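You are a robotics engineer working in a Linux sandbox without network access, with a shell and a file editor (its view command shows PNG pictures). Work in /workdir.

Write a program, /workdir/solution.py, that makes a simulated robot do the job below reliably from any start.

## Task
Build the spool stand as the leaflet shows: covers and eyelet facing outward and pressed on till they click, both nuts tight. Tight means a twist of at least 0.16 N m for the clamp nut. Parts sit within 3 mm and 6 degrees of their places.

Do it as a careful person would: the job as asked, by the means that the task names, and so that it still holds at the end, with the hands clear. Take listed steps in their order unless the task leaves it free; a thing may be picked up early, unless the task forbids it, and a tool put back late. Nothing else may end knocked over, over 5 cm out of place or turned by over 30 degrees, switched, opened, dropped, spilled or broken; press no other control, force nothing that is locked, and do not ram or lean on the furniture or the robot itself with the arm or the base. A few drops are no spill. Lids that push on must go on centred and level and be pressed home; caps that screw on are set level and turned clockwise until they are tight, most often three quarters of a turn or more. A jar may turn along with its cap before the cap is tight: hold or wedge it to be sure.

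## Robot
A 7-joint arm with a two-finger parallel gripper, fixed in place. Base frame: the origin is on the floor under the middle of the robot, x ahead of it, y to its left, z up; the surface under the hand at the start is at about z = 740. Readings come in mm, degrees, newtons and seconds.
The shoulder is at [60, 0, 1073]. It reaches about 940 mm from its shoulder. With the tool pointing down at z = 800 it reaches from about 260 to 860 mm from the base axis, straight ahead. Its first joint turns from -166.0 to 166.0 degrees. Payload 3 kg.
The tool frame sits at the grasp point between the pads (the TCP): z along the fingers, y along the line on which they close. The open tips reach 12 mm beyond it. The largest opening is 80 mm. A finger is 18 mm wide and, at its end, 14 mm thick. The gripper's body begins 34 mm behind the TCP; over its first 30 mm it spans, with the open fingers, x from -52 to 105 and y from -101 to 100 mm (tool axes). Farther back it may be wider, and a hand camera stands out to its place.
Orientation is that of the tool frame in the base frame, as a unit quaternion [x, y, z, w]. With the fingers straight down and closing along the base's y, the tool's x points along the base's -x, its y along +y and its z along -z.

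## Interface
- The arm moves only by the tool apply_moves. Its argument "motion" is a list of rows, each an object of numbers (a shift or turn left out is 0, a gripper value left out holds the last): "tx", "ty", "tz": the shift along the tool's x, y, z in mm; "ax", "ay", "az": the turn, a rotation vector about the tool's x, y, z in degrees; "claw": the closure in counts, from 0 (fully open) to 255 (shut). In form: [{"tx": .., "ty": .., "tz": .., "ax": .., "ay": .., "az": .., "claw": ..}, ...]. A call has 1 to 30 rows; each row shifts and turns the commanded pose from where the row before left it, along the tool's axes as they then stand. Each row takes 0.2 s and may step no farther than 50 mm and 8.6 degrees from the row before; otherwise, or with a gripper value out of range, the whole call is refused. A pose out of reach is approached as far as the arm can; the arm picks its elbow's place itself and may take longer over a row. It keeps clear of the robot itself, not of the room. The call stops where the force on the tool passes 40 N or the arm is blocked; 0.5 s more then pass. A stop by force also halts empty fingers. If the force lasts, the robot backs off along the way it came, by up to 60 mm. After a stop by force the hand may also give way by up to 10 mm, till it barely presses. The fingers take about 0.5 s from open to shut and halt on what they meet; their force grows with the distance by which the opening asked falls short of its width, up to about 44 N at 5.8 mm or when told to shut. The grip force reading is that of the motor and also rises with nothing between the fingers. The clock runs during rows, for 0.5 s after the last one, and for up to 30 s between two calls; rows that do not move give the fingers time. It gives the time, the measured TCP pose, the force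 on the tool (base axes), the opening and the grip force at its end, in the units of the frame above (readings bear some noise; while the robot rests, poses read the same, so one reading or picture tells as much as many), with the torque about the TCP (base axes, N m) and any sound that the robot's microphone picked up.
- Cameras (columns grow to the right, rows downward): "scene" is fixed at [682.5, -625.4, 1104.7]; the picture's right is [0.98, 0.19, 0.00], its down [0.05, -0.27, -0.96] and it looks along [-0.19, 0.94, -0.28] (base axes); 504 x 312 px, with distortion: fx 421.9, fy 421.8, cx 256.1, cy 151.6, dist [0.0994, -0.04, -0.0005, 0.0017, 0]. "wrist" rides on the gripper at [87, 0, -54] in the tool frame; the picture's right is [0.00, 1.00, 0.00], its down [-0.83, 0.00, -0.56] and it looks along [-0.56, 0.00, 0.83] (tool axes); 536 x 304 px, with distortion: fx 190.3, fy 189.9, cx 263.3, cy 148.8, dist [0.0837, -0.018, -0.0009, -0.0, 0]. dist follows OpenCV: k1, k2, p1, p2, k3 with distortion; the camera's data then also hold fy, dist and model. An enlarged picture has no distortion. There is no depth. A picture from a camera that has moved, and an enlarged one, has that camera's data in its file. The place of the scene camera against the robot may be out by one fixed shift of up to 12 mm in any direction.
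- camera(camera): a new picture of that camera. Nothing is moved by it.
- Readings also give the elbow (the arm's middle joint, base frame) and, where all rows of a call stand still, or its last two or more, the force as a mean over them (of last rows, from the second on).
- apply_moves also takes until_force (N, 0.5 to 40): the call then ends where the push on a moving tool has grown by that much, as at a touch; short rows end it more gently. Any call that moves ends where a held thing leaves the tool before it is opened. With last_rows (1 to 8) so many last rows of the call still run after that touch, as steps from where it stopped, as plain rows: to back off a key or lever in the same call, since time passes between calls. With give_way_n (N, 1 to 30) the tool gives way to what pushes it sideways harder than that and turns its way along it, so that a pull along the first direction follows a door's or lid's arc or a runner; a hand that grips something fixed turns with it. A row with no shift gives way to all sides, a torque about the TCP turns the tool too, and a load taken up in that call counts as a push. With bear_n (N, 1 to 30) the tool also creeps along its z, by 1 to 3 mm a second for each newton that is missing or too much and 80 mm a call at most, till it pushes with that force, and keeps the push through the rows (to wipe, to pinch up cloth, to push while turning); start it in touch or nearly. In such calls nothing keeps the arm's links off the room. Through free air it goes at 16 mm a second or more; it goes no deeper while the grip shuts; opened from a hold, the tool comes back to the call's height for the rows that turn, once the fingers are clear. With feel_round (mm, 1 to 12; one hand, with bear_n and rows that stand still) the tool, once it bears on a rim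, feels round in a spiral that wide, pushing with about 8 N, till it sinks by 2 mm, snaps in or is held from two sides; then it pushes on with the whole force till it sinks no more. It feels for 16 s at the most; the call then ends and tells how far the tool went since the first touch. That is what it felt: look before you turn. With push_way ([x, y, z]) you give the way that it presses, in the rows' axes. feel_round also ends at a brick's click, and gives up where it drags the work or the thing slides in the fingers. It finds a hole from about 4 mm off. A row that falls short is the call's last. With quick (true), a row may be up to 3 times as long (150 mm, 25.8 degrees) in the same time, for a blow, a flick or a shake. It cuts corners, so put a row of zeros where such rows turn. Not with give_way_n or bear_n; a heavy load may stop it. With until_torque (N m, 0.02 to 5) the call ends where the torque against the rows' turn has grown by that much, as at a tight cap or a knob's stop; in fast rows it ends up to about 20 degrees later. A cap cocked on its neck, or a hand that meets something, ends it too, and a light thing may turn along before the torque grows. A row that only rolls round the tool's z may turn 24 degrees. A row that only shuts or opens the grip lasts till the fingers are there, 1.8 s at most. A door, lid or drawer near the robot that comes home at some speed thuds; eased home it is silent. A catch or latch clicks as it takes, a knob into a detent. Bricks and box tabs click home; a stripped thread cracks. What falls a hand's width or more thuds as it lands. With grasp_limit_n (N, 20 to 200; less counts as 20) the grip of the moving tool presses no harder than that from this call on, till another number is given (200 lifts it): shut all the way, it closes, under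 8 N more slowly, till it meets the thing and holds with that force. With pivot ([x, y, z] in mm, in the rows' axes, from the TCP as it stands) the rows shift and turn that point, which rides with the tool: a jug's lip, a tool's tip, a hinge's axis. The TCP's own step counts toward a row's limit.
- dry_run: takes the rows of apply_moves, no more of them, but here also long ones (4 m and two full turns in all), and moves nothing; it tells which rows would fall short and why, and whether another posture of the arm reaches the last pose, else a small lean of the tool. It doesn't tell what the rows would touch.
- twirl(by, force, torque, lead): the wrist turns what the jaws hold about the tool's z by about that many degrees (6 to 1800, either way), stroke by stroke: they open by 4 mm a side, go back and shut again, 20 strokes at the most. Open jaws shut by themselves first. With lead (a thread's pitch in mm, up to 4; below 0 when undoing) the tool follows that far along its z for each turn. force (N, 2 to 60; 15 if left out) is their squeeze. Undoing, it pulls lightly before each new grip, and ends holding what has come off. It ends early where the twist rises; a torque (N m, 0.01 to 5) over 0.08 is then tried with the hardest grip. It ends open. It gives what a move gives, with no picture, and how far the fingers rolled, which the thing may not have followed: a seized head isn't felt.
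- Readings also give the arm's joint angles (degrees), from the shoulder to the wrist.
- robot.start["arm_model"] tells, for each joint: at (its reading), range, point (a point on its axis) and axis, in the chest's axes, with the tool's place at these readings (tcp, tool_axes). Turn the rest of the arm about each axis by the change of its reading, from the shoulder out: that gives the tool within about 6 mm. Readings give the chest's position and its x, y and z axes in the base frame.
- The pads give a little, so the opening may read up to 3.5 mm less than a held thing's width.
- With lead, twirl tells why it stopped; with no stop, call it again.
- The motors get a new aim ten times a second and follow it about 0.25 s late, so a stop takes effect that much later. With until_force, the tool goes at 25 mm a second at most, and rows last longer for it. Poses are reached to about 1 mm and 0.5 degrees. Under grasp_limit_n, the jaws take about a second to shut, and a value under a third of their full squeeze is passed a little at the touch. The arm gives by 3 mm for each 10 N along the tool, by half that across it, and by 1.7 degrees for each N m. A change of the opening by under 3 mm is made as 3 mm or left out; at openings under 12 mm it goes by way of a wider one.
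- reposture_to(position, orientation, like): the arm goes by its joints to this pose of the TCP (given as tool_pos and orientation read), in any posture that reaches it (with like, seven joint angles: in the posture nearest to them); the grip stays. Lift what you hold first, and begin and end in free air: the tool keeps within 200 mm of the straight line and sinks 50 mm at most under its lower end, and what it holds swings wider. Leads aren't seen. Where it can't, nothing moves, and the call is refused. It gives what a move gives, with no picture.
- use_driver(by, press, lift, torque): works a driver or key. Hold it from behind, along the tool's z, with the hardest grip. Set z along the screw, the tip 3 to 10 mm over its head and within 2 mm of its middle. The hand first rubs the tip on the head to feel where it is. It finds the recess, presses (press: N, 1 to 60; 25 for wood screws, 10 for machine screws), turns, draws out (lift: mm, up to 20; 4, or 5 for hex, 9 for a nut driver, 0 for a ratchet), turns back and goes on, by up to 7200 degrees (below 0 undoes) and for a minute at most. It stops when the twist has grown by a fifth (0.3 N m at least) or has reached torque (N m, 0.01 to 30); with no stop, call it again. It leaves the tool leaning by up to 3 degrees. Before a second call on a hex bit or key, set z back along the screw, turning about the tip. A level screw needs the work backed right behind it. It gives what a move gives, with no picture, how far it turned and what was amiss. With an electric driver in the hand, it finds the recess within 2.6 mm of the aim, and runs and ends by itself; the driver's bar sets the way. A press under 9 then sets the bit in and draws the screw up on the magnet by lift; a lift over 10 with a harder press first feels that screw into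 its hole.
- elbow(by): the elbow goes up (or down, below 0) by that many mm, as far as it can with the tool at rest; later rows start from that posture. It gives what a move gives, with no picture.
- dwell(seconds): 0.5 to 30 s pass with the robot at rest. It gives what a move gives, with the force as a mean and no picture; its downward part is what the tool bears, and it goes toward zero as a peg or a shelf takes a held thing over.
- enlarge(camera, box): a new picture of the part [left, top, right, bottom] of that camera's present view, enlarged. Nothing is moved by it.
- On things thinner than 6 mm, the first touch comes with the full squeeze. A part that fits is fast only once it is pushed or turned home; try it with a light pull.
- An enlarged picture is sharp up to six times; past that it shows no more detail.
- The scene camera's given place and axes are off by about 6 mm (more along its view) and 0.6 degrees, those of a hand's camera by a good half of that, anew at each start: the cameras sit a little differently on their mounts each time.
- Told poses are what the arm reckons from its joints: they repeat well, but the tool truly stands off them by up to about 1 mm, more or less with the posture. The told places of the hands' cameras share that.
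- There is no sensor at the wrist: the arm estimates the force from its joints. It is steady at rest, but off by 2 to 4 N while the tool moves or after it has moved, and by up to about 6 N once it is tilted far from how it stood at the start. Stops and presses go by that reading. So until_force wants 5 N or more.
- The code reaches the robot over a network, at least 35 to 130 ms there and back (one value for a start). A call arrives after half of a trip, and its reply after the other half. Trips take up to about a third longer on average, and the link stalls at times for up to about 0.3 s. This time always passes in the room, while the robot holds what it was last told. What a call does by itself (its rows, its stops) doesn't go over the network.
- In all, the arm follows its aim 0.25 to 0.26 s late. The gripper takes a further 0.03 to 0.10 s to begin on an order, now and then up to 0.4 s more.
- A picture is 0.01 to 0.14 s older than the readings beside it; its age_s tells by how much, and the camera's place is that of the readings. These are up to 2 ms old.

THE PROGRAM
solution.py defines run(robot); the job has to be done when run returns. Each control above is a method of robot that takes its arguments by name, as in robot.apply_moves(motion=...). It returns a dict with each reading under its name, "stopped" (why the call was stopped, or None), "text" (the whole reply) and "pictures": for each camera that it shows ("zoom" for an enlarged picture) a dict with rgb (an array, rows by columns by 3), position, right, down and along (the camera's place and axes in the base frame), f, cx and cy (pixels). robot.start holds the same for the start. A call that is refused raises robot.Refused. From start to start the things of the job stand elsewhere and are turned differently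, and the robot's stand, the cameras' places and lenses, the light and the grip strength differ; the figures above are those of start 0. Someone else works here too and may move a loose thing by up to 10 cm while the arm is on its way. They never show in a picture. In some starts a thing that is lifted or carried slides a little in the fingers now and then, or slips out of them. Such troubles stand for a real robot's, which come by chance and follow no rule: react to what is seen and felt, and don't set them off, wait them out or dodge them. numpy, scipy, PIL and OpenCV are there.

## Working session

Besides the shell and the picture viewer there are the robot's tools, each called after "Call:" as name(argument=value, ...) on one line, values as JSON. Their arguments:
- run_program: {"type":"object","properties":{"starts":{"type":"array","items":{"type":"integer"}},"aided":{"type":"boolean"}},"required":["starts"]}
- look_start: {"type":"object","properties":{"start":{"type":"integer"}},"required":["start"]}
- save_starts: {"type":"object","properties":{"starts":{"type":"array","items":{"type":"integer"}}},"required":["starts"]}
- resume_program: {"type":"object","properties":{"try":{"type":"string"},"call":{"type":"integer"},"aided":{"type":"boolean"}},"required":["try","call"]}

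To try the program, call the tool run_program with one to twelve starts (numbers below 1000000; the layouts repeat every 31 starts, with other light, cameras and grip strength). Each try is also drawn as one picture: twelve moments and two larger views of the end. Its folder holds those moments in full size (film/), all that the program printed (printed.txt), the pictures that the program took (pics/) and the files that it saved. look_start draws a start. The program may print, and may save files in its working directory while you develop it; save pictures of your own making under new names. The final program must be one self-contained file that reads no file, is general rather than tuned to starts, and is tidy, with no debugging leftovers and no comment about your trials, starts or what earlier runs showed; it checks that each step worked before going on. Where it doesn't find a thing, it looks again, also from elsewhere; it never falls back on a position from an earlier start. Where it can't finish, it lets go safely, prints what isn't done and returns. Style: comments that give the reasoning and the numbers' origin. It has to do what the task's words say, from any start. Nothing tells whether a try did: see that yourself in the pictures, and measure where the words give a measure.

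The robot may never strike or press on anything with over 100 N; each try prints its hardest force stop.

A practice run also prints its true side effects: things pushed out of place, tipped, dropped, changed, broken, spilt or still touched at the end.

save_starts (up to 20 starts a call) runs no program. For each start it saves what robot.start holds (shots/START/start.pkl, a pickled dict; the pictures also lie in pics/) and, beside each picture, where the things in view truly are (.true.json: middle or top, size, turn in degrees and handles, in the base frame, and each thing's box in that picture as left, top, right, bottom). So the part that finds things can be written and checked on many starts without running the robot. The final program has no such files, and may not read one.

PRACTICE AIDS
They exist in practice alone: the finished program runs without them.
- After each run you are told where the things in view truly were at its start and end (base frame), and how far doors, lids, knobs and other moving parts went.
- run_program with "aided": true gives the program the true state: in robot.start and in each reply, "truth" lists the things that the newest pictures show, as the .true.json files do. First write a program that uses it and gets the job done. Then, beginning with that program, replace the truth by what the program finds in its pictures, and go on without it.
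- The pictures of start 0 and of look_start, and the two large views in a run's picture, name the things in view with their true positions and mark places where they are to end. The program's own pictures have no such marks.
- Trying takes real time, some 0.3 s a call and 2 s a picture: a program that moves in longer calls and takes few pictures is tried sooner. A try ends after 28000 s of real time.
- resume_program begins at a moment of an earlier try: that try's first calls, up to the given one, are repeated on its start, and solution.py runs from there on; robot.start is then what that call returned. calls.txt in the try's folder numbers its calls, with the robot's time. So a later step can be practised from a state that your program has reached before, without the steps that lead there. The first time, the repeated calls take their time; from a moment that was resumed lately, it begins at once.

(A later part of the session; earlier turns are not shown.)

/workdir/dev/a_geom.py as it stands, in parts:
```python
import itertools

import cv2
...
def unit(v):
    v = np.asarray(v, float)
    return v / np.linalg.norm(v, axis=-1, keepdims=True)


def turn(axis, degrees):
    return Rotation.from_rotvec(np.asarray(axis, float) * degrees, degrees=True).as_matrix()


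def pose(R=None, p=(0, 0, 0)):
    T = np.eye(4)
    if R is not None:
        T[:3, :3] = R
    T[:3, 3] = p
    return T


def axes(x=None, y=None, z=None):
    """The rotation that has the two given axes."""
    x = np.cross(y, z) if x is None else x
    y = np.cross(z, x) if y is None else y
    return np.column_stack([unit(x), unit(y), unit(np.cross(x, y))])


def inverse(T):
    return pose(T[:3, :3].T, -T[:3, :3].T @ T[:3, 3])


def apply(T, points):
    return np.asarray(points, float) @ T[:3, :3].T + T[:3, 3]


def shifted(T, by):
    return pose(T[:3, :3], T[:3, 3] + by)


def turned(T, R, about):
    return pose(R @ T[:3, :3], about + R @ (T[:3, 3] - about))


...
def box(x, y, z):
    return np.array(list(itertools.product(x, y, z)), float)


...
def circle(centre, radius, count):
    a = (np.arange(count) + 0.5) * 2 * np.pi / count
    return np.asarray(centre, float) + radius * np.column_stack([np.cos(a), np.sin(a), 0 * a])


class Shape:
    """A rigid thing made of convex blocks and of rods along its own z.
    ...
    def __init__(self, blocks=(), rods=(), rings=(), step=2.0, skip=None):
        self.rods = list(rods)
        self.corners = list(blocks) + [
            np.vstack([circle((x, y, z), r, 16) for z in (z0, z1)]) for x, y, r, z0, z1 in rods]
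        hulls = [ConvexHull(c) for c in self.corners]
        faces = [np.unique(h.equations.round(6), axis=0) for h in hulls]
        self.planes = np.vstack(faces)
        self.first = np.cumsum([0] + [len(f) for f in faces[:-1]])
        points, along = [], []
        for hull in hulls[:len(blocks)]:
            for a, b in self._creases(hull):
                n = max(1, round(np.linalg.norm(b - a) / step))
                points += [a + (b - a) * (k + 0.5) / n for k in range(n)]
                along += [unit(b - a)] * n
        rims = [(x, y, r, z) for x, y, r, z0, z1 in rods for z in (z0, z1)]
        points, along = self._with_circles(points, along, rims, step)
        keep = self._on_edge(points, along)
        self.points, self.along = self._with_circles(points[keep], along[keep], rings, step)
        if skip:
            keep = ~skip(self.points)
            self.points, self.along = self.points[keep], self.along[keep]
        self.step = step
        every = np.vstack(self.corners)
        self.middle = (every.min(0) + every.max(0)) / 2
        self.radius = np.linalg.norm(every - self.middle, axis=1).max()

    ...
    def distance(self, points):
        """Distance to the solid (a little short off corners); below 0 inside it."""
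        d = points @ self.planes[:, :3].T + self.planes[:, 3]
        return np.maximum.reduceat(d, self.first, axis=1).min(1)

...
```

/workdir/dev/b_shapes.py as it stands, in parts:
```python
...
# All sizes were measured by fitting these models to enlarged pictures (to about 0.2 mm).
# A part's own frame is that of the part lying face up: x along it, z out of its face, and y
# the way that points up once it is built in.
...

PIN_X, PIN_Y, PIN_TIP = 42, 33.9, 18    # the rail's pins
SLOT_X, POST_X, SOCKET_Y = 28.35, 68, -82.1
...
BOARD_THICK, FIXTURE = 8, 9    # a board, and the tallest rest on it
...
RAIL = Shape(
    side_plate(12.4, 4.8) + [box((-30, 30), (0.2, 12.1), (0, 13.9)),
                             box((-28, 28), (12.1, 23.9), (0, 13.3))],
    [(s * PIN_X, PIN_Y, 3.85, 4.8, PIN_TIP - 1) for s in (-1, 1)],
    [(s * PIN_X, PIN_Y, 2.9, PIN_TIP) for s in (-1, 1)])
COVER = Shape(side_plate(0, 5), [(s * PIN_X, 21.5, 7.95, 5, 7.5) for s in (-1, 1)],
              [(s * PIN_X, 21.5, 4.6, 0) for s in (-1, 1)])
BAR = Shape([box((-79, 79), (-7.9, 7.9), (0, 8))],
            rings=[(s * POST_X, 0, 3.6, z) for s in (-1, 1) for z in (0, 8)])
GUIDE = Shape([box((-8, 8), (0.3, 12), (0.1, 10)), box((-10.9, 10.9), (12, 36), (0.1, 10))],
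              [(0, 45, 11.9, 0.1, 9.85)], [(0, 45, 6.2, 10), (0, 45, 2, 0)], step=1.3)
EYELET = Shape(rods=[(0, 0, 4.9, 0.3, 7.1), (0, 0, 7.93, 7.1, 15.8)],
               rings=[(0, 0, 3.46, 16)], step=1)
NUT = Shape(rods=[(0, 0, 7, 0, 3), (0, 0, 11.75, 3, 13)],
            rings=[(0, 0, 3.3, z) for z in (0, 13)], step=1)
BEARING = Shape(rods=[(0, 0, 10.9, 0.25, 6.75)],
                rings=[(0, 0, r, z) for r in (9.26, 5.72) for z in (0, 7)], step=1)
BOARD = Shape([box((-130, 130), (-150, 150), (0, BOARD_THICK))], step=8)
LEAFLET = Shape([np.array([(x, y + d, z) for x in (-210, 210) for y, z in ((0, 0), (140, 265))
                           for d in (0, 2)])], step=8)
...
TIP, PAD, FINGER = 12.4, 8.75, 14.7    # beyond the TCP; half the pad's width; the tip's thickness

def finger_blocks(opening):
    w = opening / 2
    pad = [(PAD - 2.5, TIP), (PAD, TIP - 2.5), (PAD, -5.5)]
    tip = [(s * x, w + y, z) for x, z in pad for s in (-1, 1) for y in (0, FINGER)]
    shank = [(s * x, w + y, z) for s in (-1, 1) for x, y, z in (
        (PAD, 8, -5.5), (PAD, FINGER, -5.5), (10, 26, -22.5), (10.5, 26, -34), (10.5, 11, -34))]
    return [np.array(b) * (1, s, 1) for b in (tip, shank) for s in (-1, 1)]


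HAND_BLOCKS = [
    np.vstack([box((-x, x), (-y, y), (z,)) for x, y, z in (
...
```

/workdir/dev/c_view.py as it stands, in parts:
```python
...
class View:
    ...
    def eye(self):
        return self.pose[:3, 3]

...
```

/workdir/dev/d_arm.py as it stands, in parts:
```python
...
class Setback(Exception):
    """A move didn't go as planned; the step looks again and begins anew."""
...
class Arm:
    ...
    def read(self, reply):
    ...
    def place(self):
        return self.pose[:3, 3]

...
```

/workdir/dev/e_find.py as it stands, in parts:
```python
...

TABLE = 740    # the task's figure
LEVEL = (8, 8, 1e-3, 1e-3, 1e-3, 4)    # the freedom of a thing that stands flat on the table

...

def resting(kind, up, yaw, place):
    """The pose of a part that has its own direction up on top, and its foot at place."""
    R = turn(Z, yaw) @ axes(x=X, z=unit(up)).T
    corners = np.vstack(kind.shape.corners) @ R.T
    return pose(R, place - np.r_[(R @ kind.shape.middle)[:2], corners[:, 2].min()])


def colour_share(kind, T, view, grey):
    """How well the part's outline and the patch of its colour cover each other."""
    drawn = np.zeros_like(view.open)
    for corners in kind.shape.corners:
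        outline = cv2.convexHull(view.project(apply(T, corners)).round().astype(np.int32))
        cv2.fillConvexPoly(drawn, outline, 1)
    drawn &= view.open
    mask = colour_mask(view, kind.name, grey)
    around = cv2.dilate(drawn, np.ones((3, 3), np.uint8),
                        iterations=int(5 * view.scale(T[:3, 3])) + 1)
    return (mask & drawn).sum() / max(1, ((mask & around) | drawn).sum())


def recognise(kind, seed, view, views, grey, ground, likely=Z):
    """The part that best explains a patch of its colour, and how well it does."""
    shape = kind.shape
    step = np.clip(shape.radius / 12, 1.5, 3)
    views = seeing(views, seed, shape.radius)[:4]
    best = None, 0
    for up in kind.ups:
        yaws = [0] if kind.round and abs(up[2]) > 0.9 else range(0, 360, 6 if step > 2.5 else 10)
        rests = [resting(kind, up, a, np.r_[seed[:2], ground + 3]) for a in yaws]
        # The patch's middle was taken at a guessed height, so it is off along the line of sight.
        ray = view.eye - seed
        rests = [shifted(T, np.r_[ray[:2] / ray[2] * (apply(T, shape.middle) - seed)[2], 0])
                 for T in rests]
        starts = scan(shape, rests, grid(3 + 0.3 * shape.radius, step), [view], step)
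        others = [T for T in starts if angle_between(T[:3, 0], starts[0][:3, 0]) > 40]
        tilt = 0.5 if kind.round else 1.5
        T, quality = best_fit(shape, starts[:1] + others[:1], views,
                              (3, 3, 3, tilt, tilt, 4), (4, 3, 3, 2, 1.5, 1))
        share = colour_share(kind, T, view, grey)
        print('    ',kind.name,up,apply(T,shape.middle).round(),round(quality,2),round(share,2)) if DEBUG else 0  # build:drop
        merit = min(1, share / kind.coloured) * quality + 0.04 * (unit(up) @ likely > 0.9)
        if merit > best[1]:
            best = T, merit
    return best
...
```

```bash
cd /workdir/dev; python3 - <<'E'
s=open('b_shapes.py').read()
i=s.index('HAND_BLOCKS')
s=s[:i]+'''@functools.lru_cache(None)
def fingers(opening):
    return Shape(finger_blocks(opening), step=4)


# Body, the box at its back, the camera, and the flange and wrist above them.
HAND = Shape([
    np.vstack([box((-x, x), (-y, y), (z,)) for x, y, z in (
        (18, 96, -34), (22, 102, -42), (31, 102, -110))]),
    box((-52, -28), (-16, 16), (-82, -44.5)),
    np.array([(x, y, z) for y in (-15, 15)
              for x, z in ((76, -63), (96, -50), (110, -71), (91, -84), (28, -95))]),
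    box((-55, 55), (-100, 100), (-170, -110)), box((-55, 55), (-55, 55), (-280, -170))], step=11)
HAND_POINTS = box(range(-32, 97, 16), range(-96, 97, 16), range(-99, -34, 16))
HAND_POINTS = np.vstack([HAND.points, *HAND.corners, HAND_POINTS[HAND.distance(HAND_POINTS) < 0]])
'''
s=s.replace("# A part's own frame","# A part's own frame")
s=s.replace('''PIN_X, PIN_Y, PIN_TIP''','''TABLE = 740    # the task's figure
PIN_X, PIN_Y, PIN_TIP''',1)
s=s.replace("(140, 265))","(135, 265))")
open('b_shapes.py','w').write(s)
s=open('a_geom.py').read()
s=s.replace("import itertools\n","import functools\nimport itertools\n")
s=s.replace('''        every = np.vstack(self.corners)
        self.middle = (every.min(0) + every.max(0)) / 2
        self.radius = np.linalg.norm(every - self.middle, axis=1).max()''','''        self.hull = np.vstack(self.corners)
        self.middle = (self.hull.min(0) + self.hull.max(0)) / 2
        self.radius = np.linalg.norm(self.hull - self.middle, axis=1).max()''')
open('a_geom.py','w').write(s)
s=open('e_find.py').read()
s=s.replace("TABLE = 740    # the task's figure\n","")
i=s.index('def resting'); j=s.index('def colour_share')
s=s[:i]+s[j:]
s=s.replace("resting(kind, up, a,","kind.resting(up, a,")
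open('e_find.py','w').write(s)
E
cat > f_kinds.py <<'E'
from b_shapes import *  # build:drop


# ---------------------------------------------------------------- parts and ways to hold them

class Grasp:
    """The tool's pose in the part's frame, the width held, and the gap for each finger."""

    def __init__(self, tool, width, gap, weakness=0.0, final=False):
        self.tool, self.width, self.gap = tool, width, gap
        self.weakness, self.final = weakness, final
        self.opening = min(80, round(width + 2 * gap, 1))

    def moved(self, tool):
        return Grasp(tool, self.width, self.gap, self.weakness, self.final)


class Kind:
    """What the parts of one kind have in common.

    ups: the directions of the part that can be on top when it rests; the first is the usual one.
    grips: (axis, a point midway between the two faces, width, gap, mm2 of contact that do).
    finals: (axis, TCP, width, gap) of the grasps from above with which it is built in.
    """

    def __init__(self, name, shape, count, ups, grips, finals, built_up=Y, round=False,
                 reversible=False):
        self.name, self.shape, self.count, self.ups = name, shape, count, [unit(u) for u in ups]
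        self.grips, self.finals, self.built_up = grips, finals, built_up
        self.round, self.reversible = round, reversible

    def resting(self, up, yaw, place):
        """The pose of a part that has its own direction up on top, and its foot at place."""
        R = turn(Z, yaw) @ axes(x=X, z=up).T
        return pose(R, place - np.r_[(R @ self.shape.middle)[:2], (self.shape.hull @ up).min()])

    def twins(self, T):
        """The poses that can't be told from T. A round part on its side has its y on top."""
        poses = [T]
        if self.round and abs(T[2, 2]) > 0.7:
            poses = [T @ pose(turn(Z, a)) for a in range(0, 360, 15)]
        elif self.round:
            poses = [pose(axes(x=np.cross(Z, T[:3, 2]), z=T[:3, 2]), T[:3, 3])]
        if self.reversible:
            poses += [P @ turned(np.eye(4), turn(Y, 180), self.shape.middle) for P in poses]
        return poses

    @functools.cached_property
    def grasps(self):
        found = [Grasp(pose(axes(y=axis, z=-self.built_up), point), width, gap, final=True)
                 for axis, point, width, gap in self.finals]
        found += [grasp for grip in self.grips for grasp in self._leaning(*grip)]
        return found + [g.moved(g.tool @ pose(turn(Z, 180))) for g in found]

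    def _leaning(self, axis, middle, width, gap, enough):
        """For each lean about the closing line, the TCPs at which the pads get a good hold.

        Worked out on a raster of half millimetres across that line.
        """
        plane = np.array([np.cross(axis, Z), Z])
        ticks = np.arange(-90, 91) / 2
        cells = np.dstack(np.meshgrid(ticks, ticks)).reshape(-1, 2)
        points = middle + cells @ plane

        def solid(at):
            return (self.shape.distance(points + at * axis) < 0).astype(np.float32)

        def overlap(raster, outline, R):
            kernel = np.zeros((141, 141), np.float32)
            corners = np.array(outline) @ R[:, ::2].T @ plane.T
            cv2.fillConvexPoly(kernel, cv2.convexHull((corners * 2 + 70.5).astype(np.int32)), 1)
            return cv2.filter2D(raster.reshape(181, 181), -1, kernel,
                                borderType=cv2.BORDER_CONSTANT).ravel() / 4

        faces = [solid(s * (width / 2 - 0.35)) for s in (-1, 1)]
        blocked = np.max([solid(s * (width / 2 + d)) for s in (-1, 1)
                          for d in np.linspace(0.6, gap + FINGER, 6)], axis=0)
        pad = np.array([(s * x, z) for x, z in PAD_OUTLINE for s in (-1, 1)])
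        path = np.vstack([pad + 1.1 * unit(pad), [(-11, -32), (11, -32)]])
        for angle in range(0, 360, 3):
            R = axes(y=axis, z=turn(axis, angle) @ -Z)
            ups = [up for up in self.ups if abs(up @ axis) < 0.2 and -R[:, 2] @ up > 0.44]
            # Only a grasp that serves for two ways of resting needs a finely chosen lean.
            if not ups or len(ups) == 1 and angle % 15:
                continue
            hold = np.minimum(*(overlap(face, pad, R) for face in faces)) / enough
            free = overlap(blocked, path, R) < 0.1
            free &= points @ R[:, 2] - (self.shape.hull @ R[:, 2]).min() < 31
            tips = np.array([points @ up + (pad @ R[:, ::2].T @ up).min()
                             - (self.shape.hull @ up).min() for up in ups])
            astray = np.linalg.norm(cells + 6 * plane @ R[:, 2], axis=1)
            merit = np.minimum(hold, 1) + 0.015 * tips.sum(0) - 0.001 * astray ** 2
            chosen = {np.where(ok, merit, -99).argmax() for floor in (-2.5, 1.3, 3)
                      if (ok := free & (hold > 0.45) & (tips.min(0) > floor)).any()}
            for i in sorted(chosen):
                yield Grasp(pose(R, points[i]), width, gap,
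                            3 * max(0, 1 - hold[i]) + 0.8 * (gap < 2) + 10 / enough)


# The notch takes one finger with 1.2 mm to spare on each side. Nothing else on a cover can be
# gripped lengthwise, as a quarter turn about its length needs.
NOTCH = (8.6 + 57) / 2, 57 - 8.6, 1.3
KINDS = [
    Kind("rail", RAIL, 2, [Z, Y, (0, 0.13, -1)],
         [(X, (0, 6, 8), 60, 4, 70)]
         + [(X, (s * NOTCH[0], 29, 2.4), *NOTCH[1:], 30) for s in (-1, 1)]
         + [(Y, (x, 12.05, 9), 23.7, 4, 70) for x in (-20, 0, 20)]
         + [(Y, (x, 30.05, 2.4), 35.3, 4, 50) for x in (-48, 48)],
         [(Z, (0, 27.5, 6.65), 13.3, 3.5)]),
    Kind("bearing", BEARING, 4, [Z, Y], [(X, (0, 0, 3.5), 21.8, 3, 34)],
         [(X, (0, 6.5, 7), 21.8, 2.5)], round=True, reversible=True),
    Kind("cover", COVER, 2, [Z, Y, -Z],
         [(X, (s * NOTCH[0], 17, 2.5), *NOTCH[1:], 32) for s in (-1, 1)]
         + [(Y, (x, 17.65, 2.5), 35.3, 4, 60) for x in (-42, 42)],
         [(X, (s * NOTCH[0], 27, 2.5), *NOTCH[1:]) for s in (-1, 1)]),
    Kind("bar", BAR, 1, [Z], [(Y, (0, 0, 4), 15.8, 4, 90)], [(Y, (0, 0, 13.4), 15.8, 4)],
         built_up=Z, reversible=True),
    Kind("nut", NUT, 2, [Z, Y, -Z], [(X, (0, 0, 8), 23.5, 4, 45)], [(X, (0, 0, 16.4), 23.5, 4)],
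         built_up=Z, round=True),
    Kind("guide", GUIDE, 1, [Z, Y, -Z],
         [(X, (0, 24, 5), 21.8, 4, 80), (X, (0, 45, 5), 23.8, 4, 42), (Y, (0, 28.6, 5), 56.6, 4, 42)],
         [(X, (0, 48, 5), 23.8, 4), (Z, (0, 46, 5), 9.8, 4)]),
    Kind("eyelet", EYELET, 1, [Z, Y, -Z], [(X, (0, 0, 11.5), 15.9, 3.5, 32)],
         [(X, (0, 6.3, 16.8), 15.9, 3)], round=True)]
E
python3 - <<'E'
s=open('/workdir/dev/b_shapes.py').read()
s=s.replace('''

def finger_blocks(opening):
    w = opening / 2
    pad = [(PAD - 2.5, TIP), (PAD, TIP - 2.5), (PAD, -5.5)]
    tip = [(s * x, w + y, z) for x, z in pad for''','''PAD_OUTLINE = (PAD - 2.5, TIP), (PAD, TIP - 2.5), (PAD, -5.5)


def finger_blocks(opening):
    w = opening / 2
    tip = [(s * x, w + y, z) for x, z in PAD_OUTLINE for''')
open('/workdir/dev/b_shapes.py','w').write(s)
E
cat > g_plan.py <<'E'
from d_arm import *  # build:drop
from f_kinds import *  # build:drop


# ---------------------------------------------------------------- room to move, and regrasps

class Heights:
    """The height of everything on the table, in cells of 2 mm."""

    CORNER = np.array([-200, -800])

    def __init__(self, z=None):
        self.z = np.full((750, 1000), TABLE, np.float32) if z is None else z.copy()

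    def cells(self, points):
        index = ((points[..., :2] - self.CORNER) / 2 + 0.5).astype(int)
        return np.clip(index[..., 0], 0, 749), np.clip(index[..., 1], 0, 999)

    def at(self, points):
        return self.z[self.cells(points)]

    def add(self, shape, T):
        for corners in shape.corners:
            corners = apply(T, corners)
            (i0, i1), (j0, j1) = self.cells(np.array([corners.min(0), corners.max(0)]))
            xy = np.moveaxis(np.mgrid[i0:i1 + 1, j0:j1 + 1], 0, 2) * 2 + self.CORNER
            rim, faces = ConvexHull(corners[:, :2]).equations, ConvexHull(corners).equations
            faces = faces[faces[:, 2] > 0.2]
            top = (-(xy @ faces[:, :2].T + faces[:, 3]) / faces[:, 2]).min(2)
            top = np.where((xy @ rim[:, :2].T + rim[:, 2]).max(2) < 0.8, top, 0)
            patch = self.z[i0:i1 + 1, j0:j1 + 1]
            patch[:] = np.maximum(patch, np.minimum(top, corners[:, 2].max()))

    def widened(self, cells):
        disc = cv2.getStructuringElement(cv2.MORPH_ELLIPSE, (2 * cells + 1,) * 2)
        return Heights(cv2.dilate(self.z, disc))

    def gaps(self, poses, points):
        """For each pose, the least height of its points over what lies under them."""
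        least = [np.zeros(0)]
        for i in range(0, len(poses), 200):
            some = poses[i:i + 200]
            placed = points @ some[:, :3, :3].transpose(0, 2, 1) + some[:, None, :3, 3]
            least.append((placed[..., 2] - self.at(placed)).min(1))
        return np.concatenate(least)


def stand_off(tool):
    """Where the tool waits over a grasp: far enough back to look and to turn."""
    return shifted(tool, -18 * tool[..., :3, 2] + 27 * Z)


class Planner:
    """Finds the cheapest chain of picks and set-downs that ends with a part built in.

    The hand is too bulky to turn a part through a right angle at one lean, so such a part is
    picked up leaning one way, stood up leaning the other way, and taken anew from above.
    """

    def __init__(self, reach, heights, boards):
        self.reach, self.heights, self.boards = reach, heights, boards
        self.near, self.wide = heights.widened(1), heights.widened(3)
        self.spots = {}

    def hand_cost(self, tools):
        """Grows as the hand's body comes near things and the arm near its limits."""
        strain = np.maximum(self.reach.strain(tools), self.reach.strain(
            np.array([stand_off(T) for T in tools]).reshape(-1, 4, 4)))
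        gap = np.where(strain < 1, 99.0, -99)
        if len(tools):
            lowest = np.argsort(HAND_POINTS @ tools[0, 2, :3])
            for some in np.split(HAND_POINTS[lowest], [30]):
                gap[gap > 3] = np.minimum(gap[gap > 3], self.wide.gaps(tools[gap > 3], some))
        return np.where(gap > 3, 3 * strain ** 2 + 3 * np.exp(-(np.maximum(gap, 3) - 3) / 3), np.inf)

    def cost(self, poses, grasp):
        tools = poses @ grasp.tool
        cost = np.where(tools[:, 2, 2] < -0.42, grasp.weakness + 0.5 * (1 + tools[:, 2, 2]), np.inf)
        ok = np.isfinite(cost)
        cost[ok] += self.hand_cost(tools[ok])
        ok = np.isfinite(cost)
        tips = fingers(round(grasp.opening)).points
        gap = self.near.gaps(tools[ok], tips)
        cost[ok] += np.where(gap > 0.7, np.exp(0.7 - np.maximum(gap, 0.7)), np.inf)
        return cost

    def placements(self, kind, k):
        """Poses on free parts of the boards for the k-th way of resting, and their costs.

        Most lie near an edge, where the camera or the box behind it can hang below the board.
        """
        if (kind, k) not in self.spots:
            up, rng = kind.ups[k], np.random.default_rng(k)
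            places = rng.uniform(-1, 1, (1500, 2)) * (130, 150)
            for i, half in enumerate((130, 150)):
                places[i::3, i] = np.sign(places[i::3, i]) * (half - rng.uniform(8, 40, 500))
            rests = np.array([kind.resting(up, a, BOARD_THICK * Z) for a in range(0, 360, 15)])
            poses = rests[rng.integers(0, 24, 6000)]
            poses[:, :2, 3] += np.tile(places, (4, 1))
            poses = np.vstack([board @ poses for board in self.boards])
            rest = kind.resting(up, 0, np.zeros(3))
            hull = apply(rest, kind.shape.hull)
            x, y = abs(hull[:, :2]).max(0) + 5
            around = box(np.linspace(-x, x, int(x / 4) + 2), np.linspace(-y, y, int(y / 4) + 2), (0,))
            feet = np.vstack([hull[hull[:, 2] < 1] + d for d in circle((0, 0, 0), 8, 6)])
            poses = poses[self.wide.gaps(poses, apply(inverse(rest), around)) > -1]
            under = np.array([self.heights.at(apply(T @ inverse(rest), feet)).min() for T in poses])
            poses = poses[under > TABLE + BOARD_THICK - 1] if len(poses) else poses
            far = np.linalg.norm(poses[:, :2, 3] - self.reach.shoulder[:2], axis=1)
            keep = np.argsort(abs(far - 560) + rng.uniform(0, 250, len(far)))[:1300]
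            self.spots[kind, k] = poses[keep], 1 + (abs(far[keep] - 560) / 250) ** 2
        return self.spots[kind, k]

    def plan(self, kind, T, goals, shunned=()):
        """The pose to take the part in, the grasp, and where to set it down (None: build it in).

        goals: the poses that count as built in. shunned: grasps that have failed here.
        """
        grasps, twins = kind.grasps, np.array(kind.twins(T))
        picks = np.array([self.cost(twins, g) + 2 * shunned.count(g) for g in grasps])
        first = picks.min(1)
        togo = np.array([self.hand_cost(goals @ g.tool).min() if g.final else np.inf for g in grasps])
        onward, best, tables = [None] * len(grasps), (np.inf,), {}
        for depth in range(4):
            i = (first + togo).argmin()
            if first[i] + togo[i] + 2 * depth < best[0]:
                best = (first[i] + togo[i] + 2 * depth, twins[picks[i].argmin()], grasps[i], onward[i])
            if best[0] < 5 + 6 * depth or depth == 3:
                break
            before = togo.copy()
            for k, up in enumerate(kind.ups):
                suits = [j for j, g in enumerate(grasps) if -g.tool[:3, 2] @ up > 0.42]
                leads_on = [j for j in suits if np.isfinite(before[j])]
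                if not leads_on or k == 2 and T[2, :3] @ up < 0.7:
                    continue
                poses, value = self.placements(kind, k)
                for j in suits:
                    if (k, j) not in tables:
                        tables[k, j] = self.cost(poses, grasps[j])
                value = value + np.min([tables[k, j] + before[j] for j in leads_on], axis=0)
                for j in suits:
                    total = tables[k, j] + value
                    if len(total) and total.min() < togo[j]:
                        togo[j], onward[j] = total.min(), poses[total.argmin()]
        if len(best) == 1:
            raise Setback(f"no way to take the {kind.name}")
        return best
E
cat > t_grasps.py <<'E'
import time
from f_kinds import *
for k in KINDS:
    t=time.time(); G=k.grasps; print(k.name,len(G),round(time.time()-t,1))
    for g in G[:len(G)//2]:
        a=np.degrees(np.arctan2(-g.tool[1,2],-g.tool[2,2]))
        if abs(g.tool[0,1])>.9 and g.tool[0,3]>=0 and round(a) in (0,33,51,90): print('    ',round(a),g.width,g.tool[:3,3].round(1),round(g.weakness,2))
E
python3 t_grasps.py
```

```text
rail 350 5.6
     0 60 [ 0.   6.  20.5] 0.14
     51 60 [ 0. 13. 18.] 0.14
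     51 60 [ 0.  15.5 19. ] 1.38
     33 60 [ 0.  11.  19.5] 0.14
     33 60 [ 0.  14.5 20. ] 1.35
     0 48.4 [32.8 35.5 11.9] 1.13
     0 48.4 [32.8 35.5 13.9] 2.06
     90 48.4 [32.8 39.5  2.4] 1.21
     51 48.4 [32.8 38.5 10.9] 2.41
     33 48.4 [32.8 39.  11.4] 2.51
bearing 94 0.7
     90 21.8 [0.  6.5 7. ] 0.0
     0 21.8 [ 0.  0. 13.] 0.71
     0 21.8 [ 0.  0. 14.] 1.11
     0 21.8 [ 0.  0. 16.] 1.9
     90 21.8 [ 0.  10.5  3.5] 0.71
     51 21.8 [ 0.   5.  11.5] 0.71
     51 21.8 [ 0.   4.5 15. ] 1.51
     33 21.8 [ 0.   3.5 12. ] 0.71
     33 21.8 [ 0.   3.5 15.5] 1.64
cover 396 2.2
     90 48.4 [32.8 27.   2.5] 0.0
     0 48.4 [32.8 23.  10.5] 1.16
     0 48.4 [32.8 23.  14. ] 2.17
     90 48.4 [32.8 27.   2.5] 1.37
     51 48.4 [32.8 25.  11. ] 2.07
     51 48.4 [32.8 22.5 14.5] 2.59
     33 48.4 [32.8 26.5 11.5] 2.59
bar 46 0.1
nut 188 0.5
     0 23.5 [ 0.   0.  16.4] 0.0
     0 23.5 [ 0.  0. 17.] 0.22
     90 23.5 [ 0.  10.5  8. ] 0.22
     51 23.5 [ 0.   7.5 14.5] 0.22
     51 23.5 [ 0.   5.5 16.5] 0.22
     33 23.5 [ 0.  7. 15.] 0.22
     33 23.5 [ 0.   6.  15.5] 0.22
     33 23.5 [ 0.   4.5 17. ] 0.29
guide 434 1.5
     90 23.8 [ 0. 48.  5.] 0.0
     0 21.8 [ 0.  24.  17.5] 0.12
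     51 21.8 [ 0. 33. 15.] 0.12
     51 21.8 [ 0.  30.5 16.5] 0.74
     33 21.8 [ 0.  34.  15.5] 0.12
     33 21.8 [ 0. 30. 17.] 0.43
     0 23.8 [ 0.  45.  14.5] 0.24
     0 23.8 [ 0. 45. 16.] 0.68
     90 23.8 [ 0. 56.  5.] 0.24
     51 23.8 [ 0. 52. 13.] 0.24
     51 23.8 [ 0.  50.  14.5] 0.24
     51 23.8 [ 0.  49.  16.5] 0.86
     33 23.8 [ 0. 53. 12.] 0.24
     33 23.8 [ 0.  47.  15.5] 0.24
     33 23.8 [ 0.  46.5 17. ] 0.74
eyelet 176 0.5
     90 15.9 [ 0.   6.3 16.8] 0.0
     0 15.9 [ 0.  0. 20.] 0.52
     90 15.9 [ 0.  11.  11.5] 0.52
     51 15.9 [ 0.   7.5 16. ] 0.52
     51 15.9 [ 0.   9.  16.5] 0.8
     51 15.9 [ 0.   5.5 18.5] 0.52
     33 15.9 [ 0.  7. 17.] 0.52
     33 15.9 [ 0.   8.  17.5] 0.69
```

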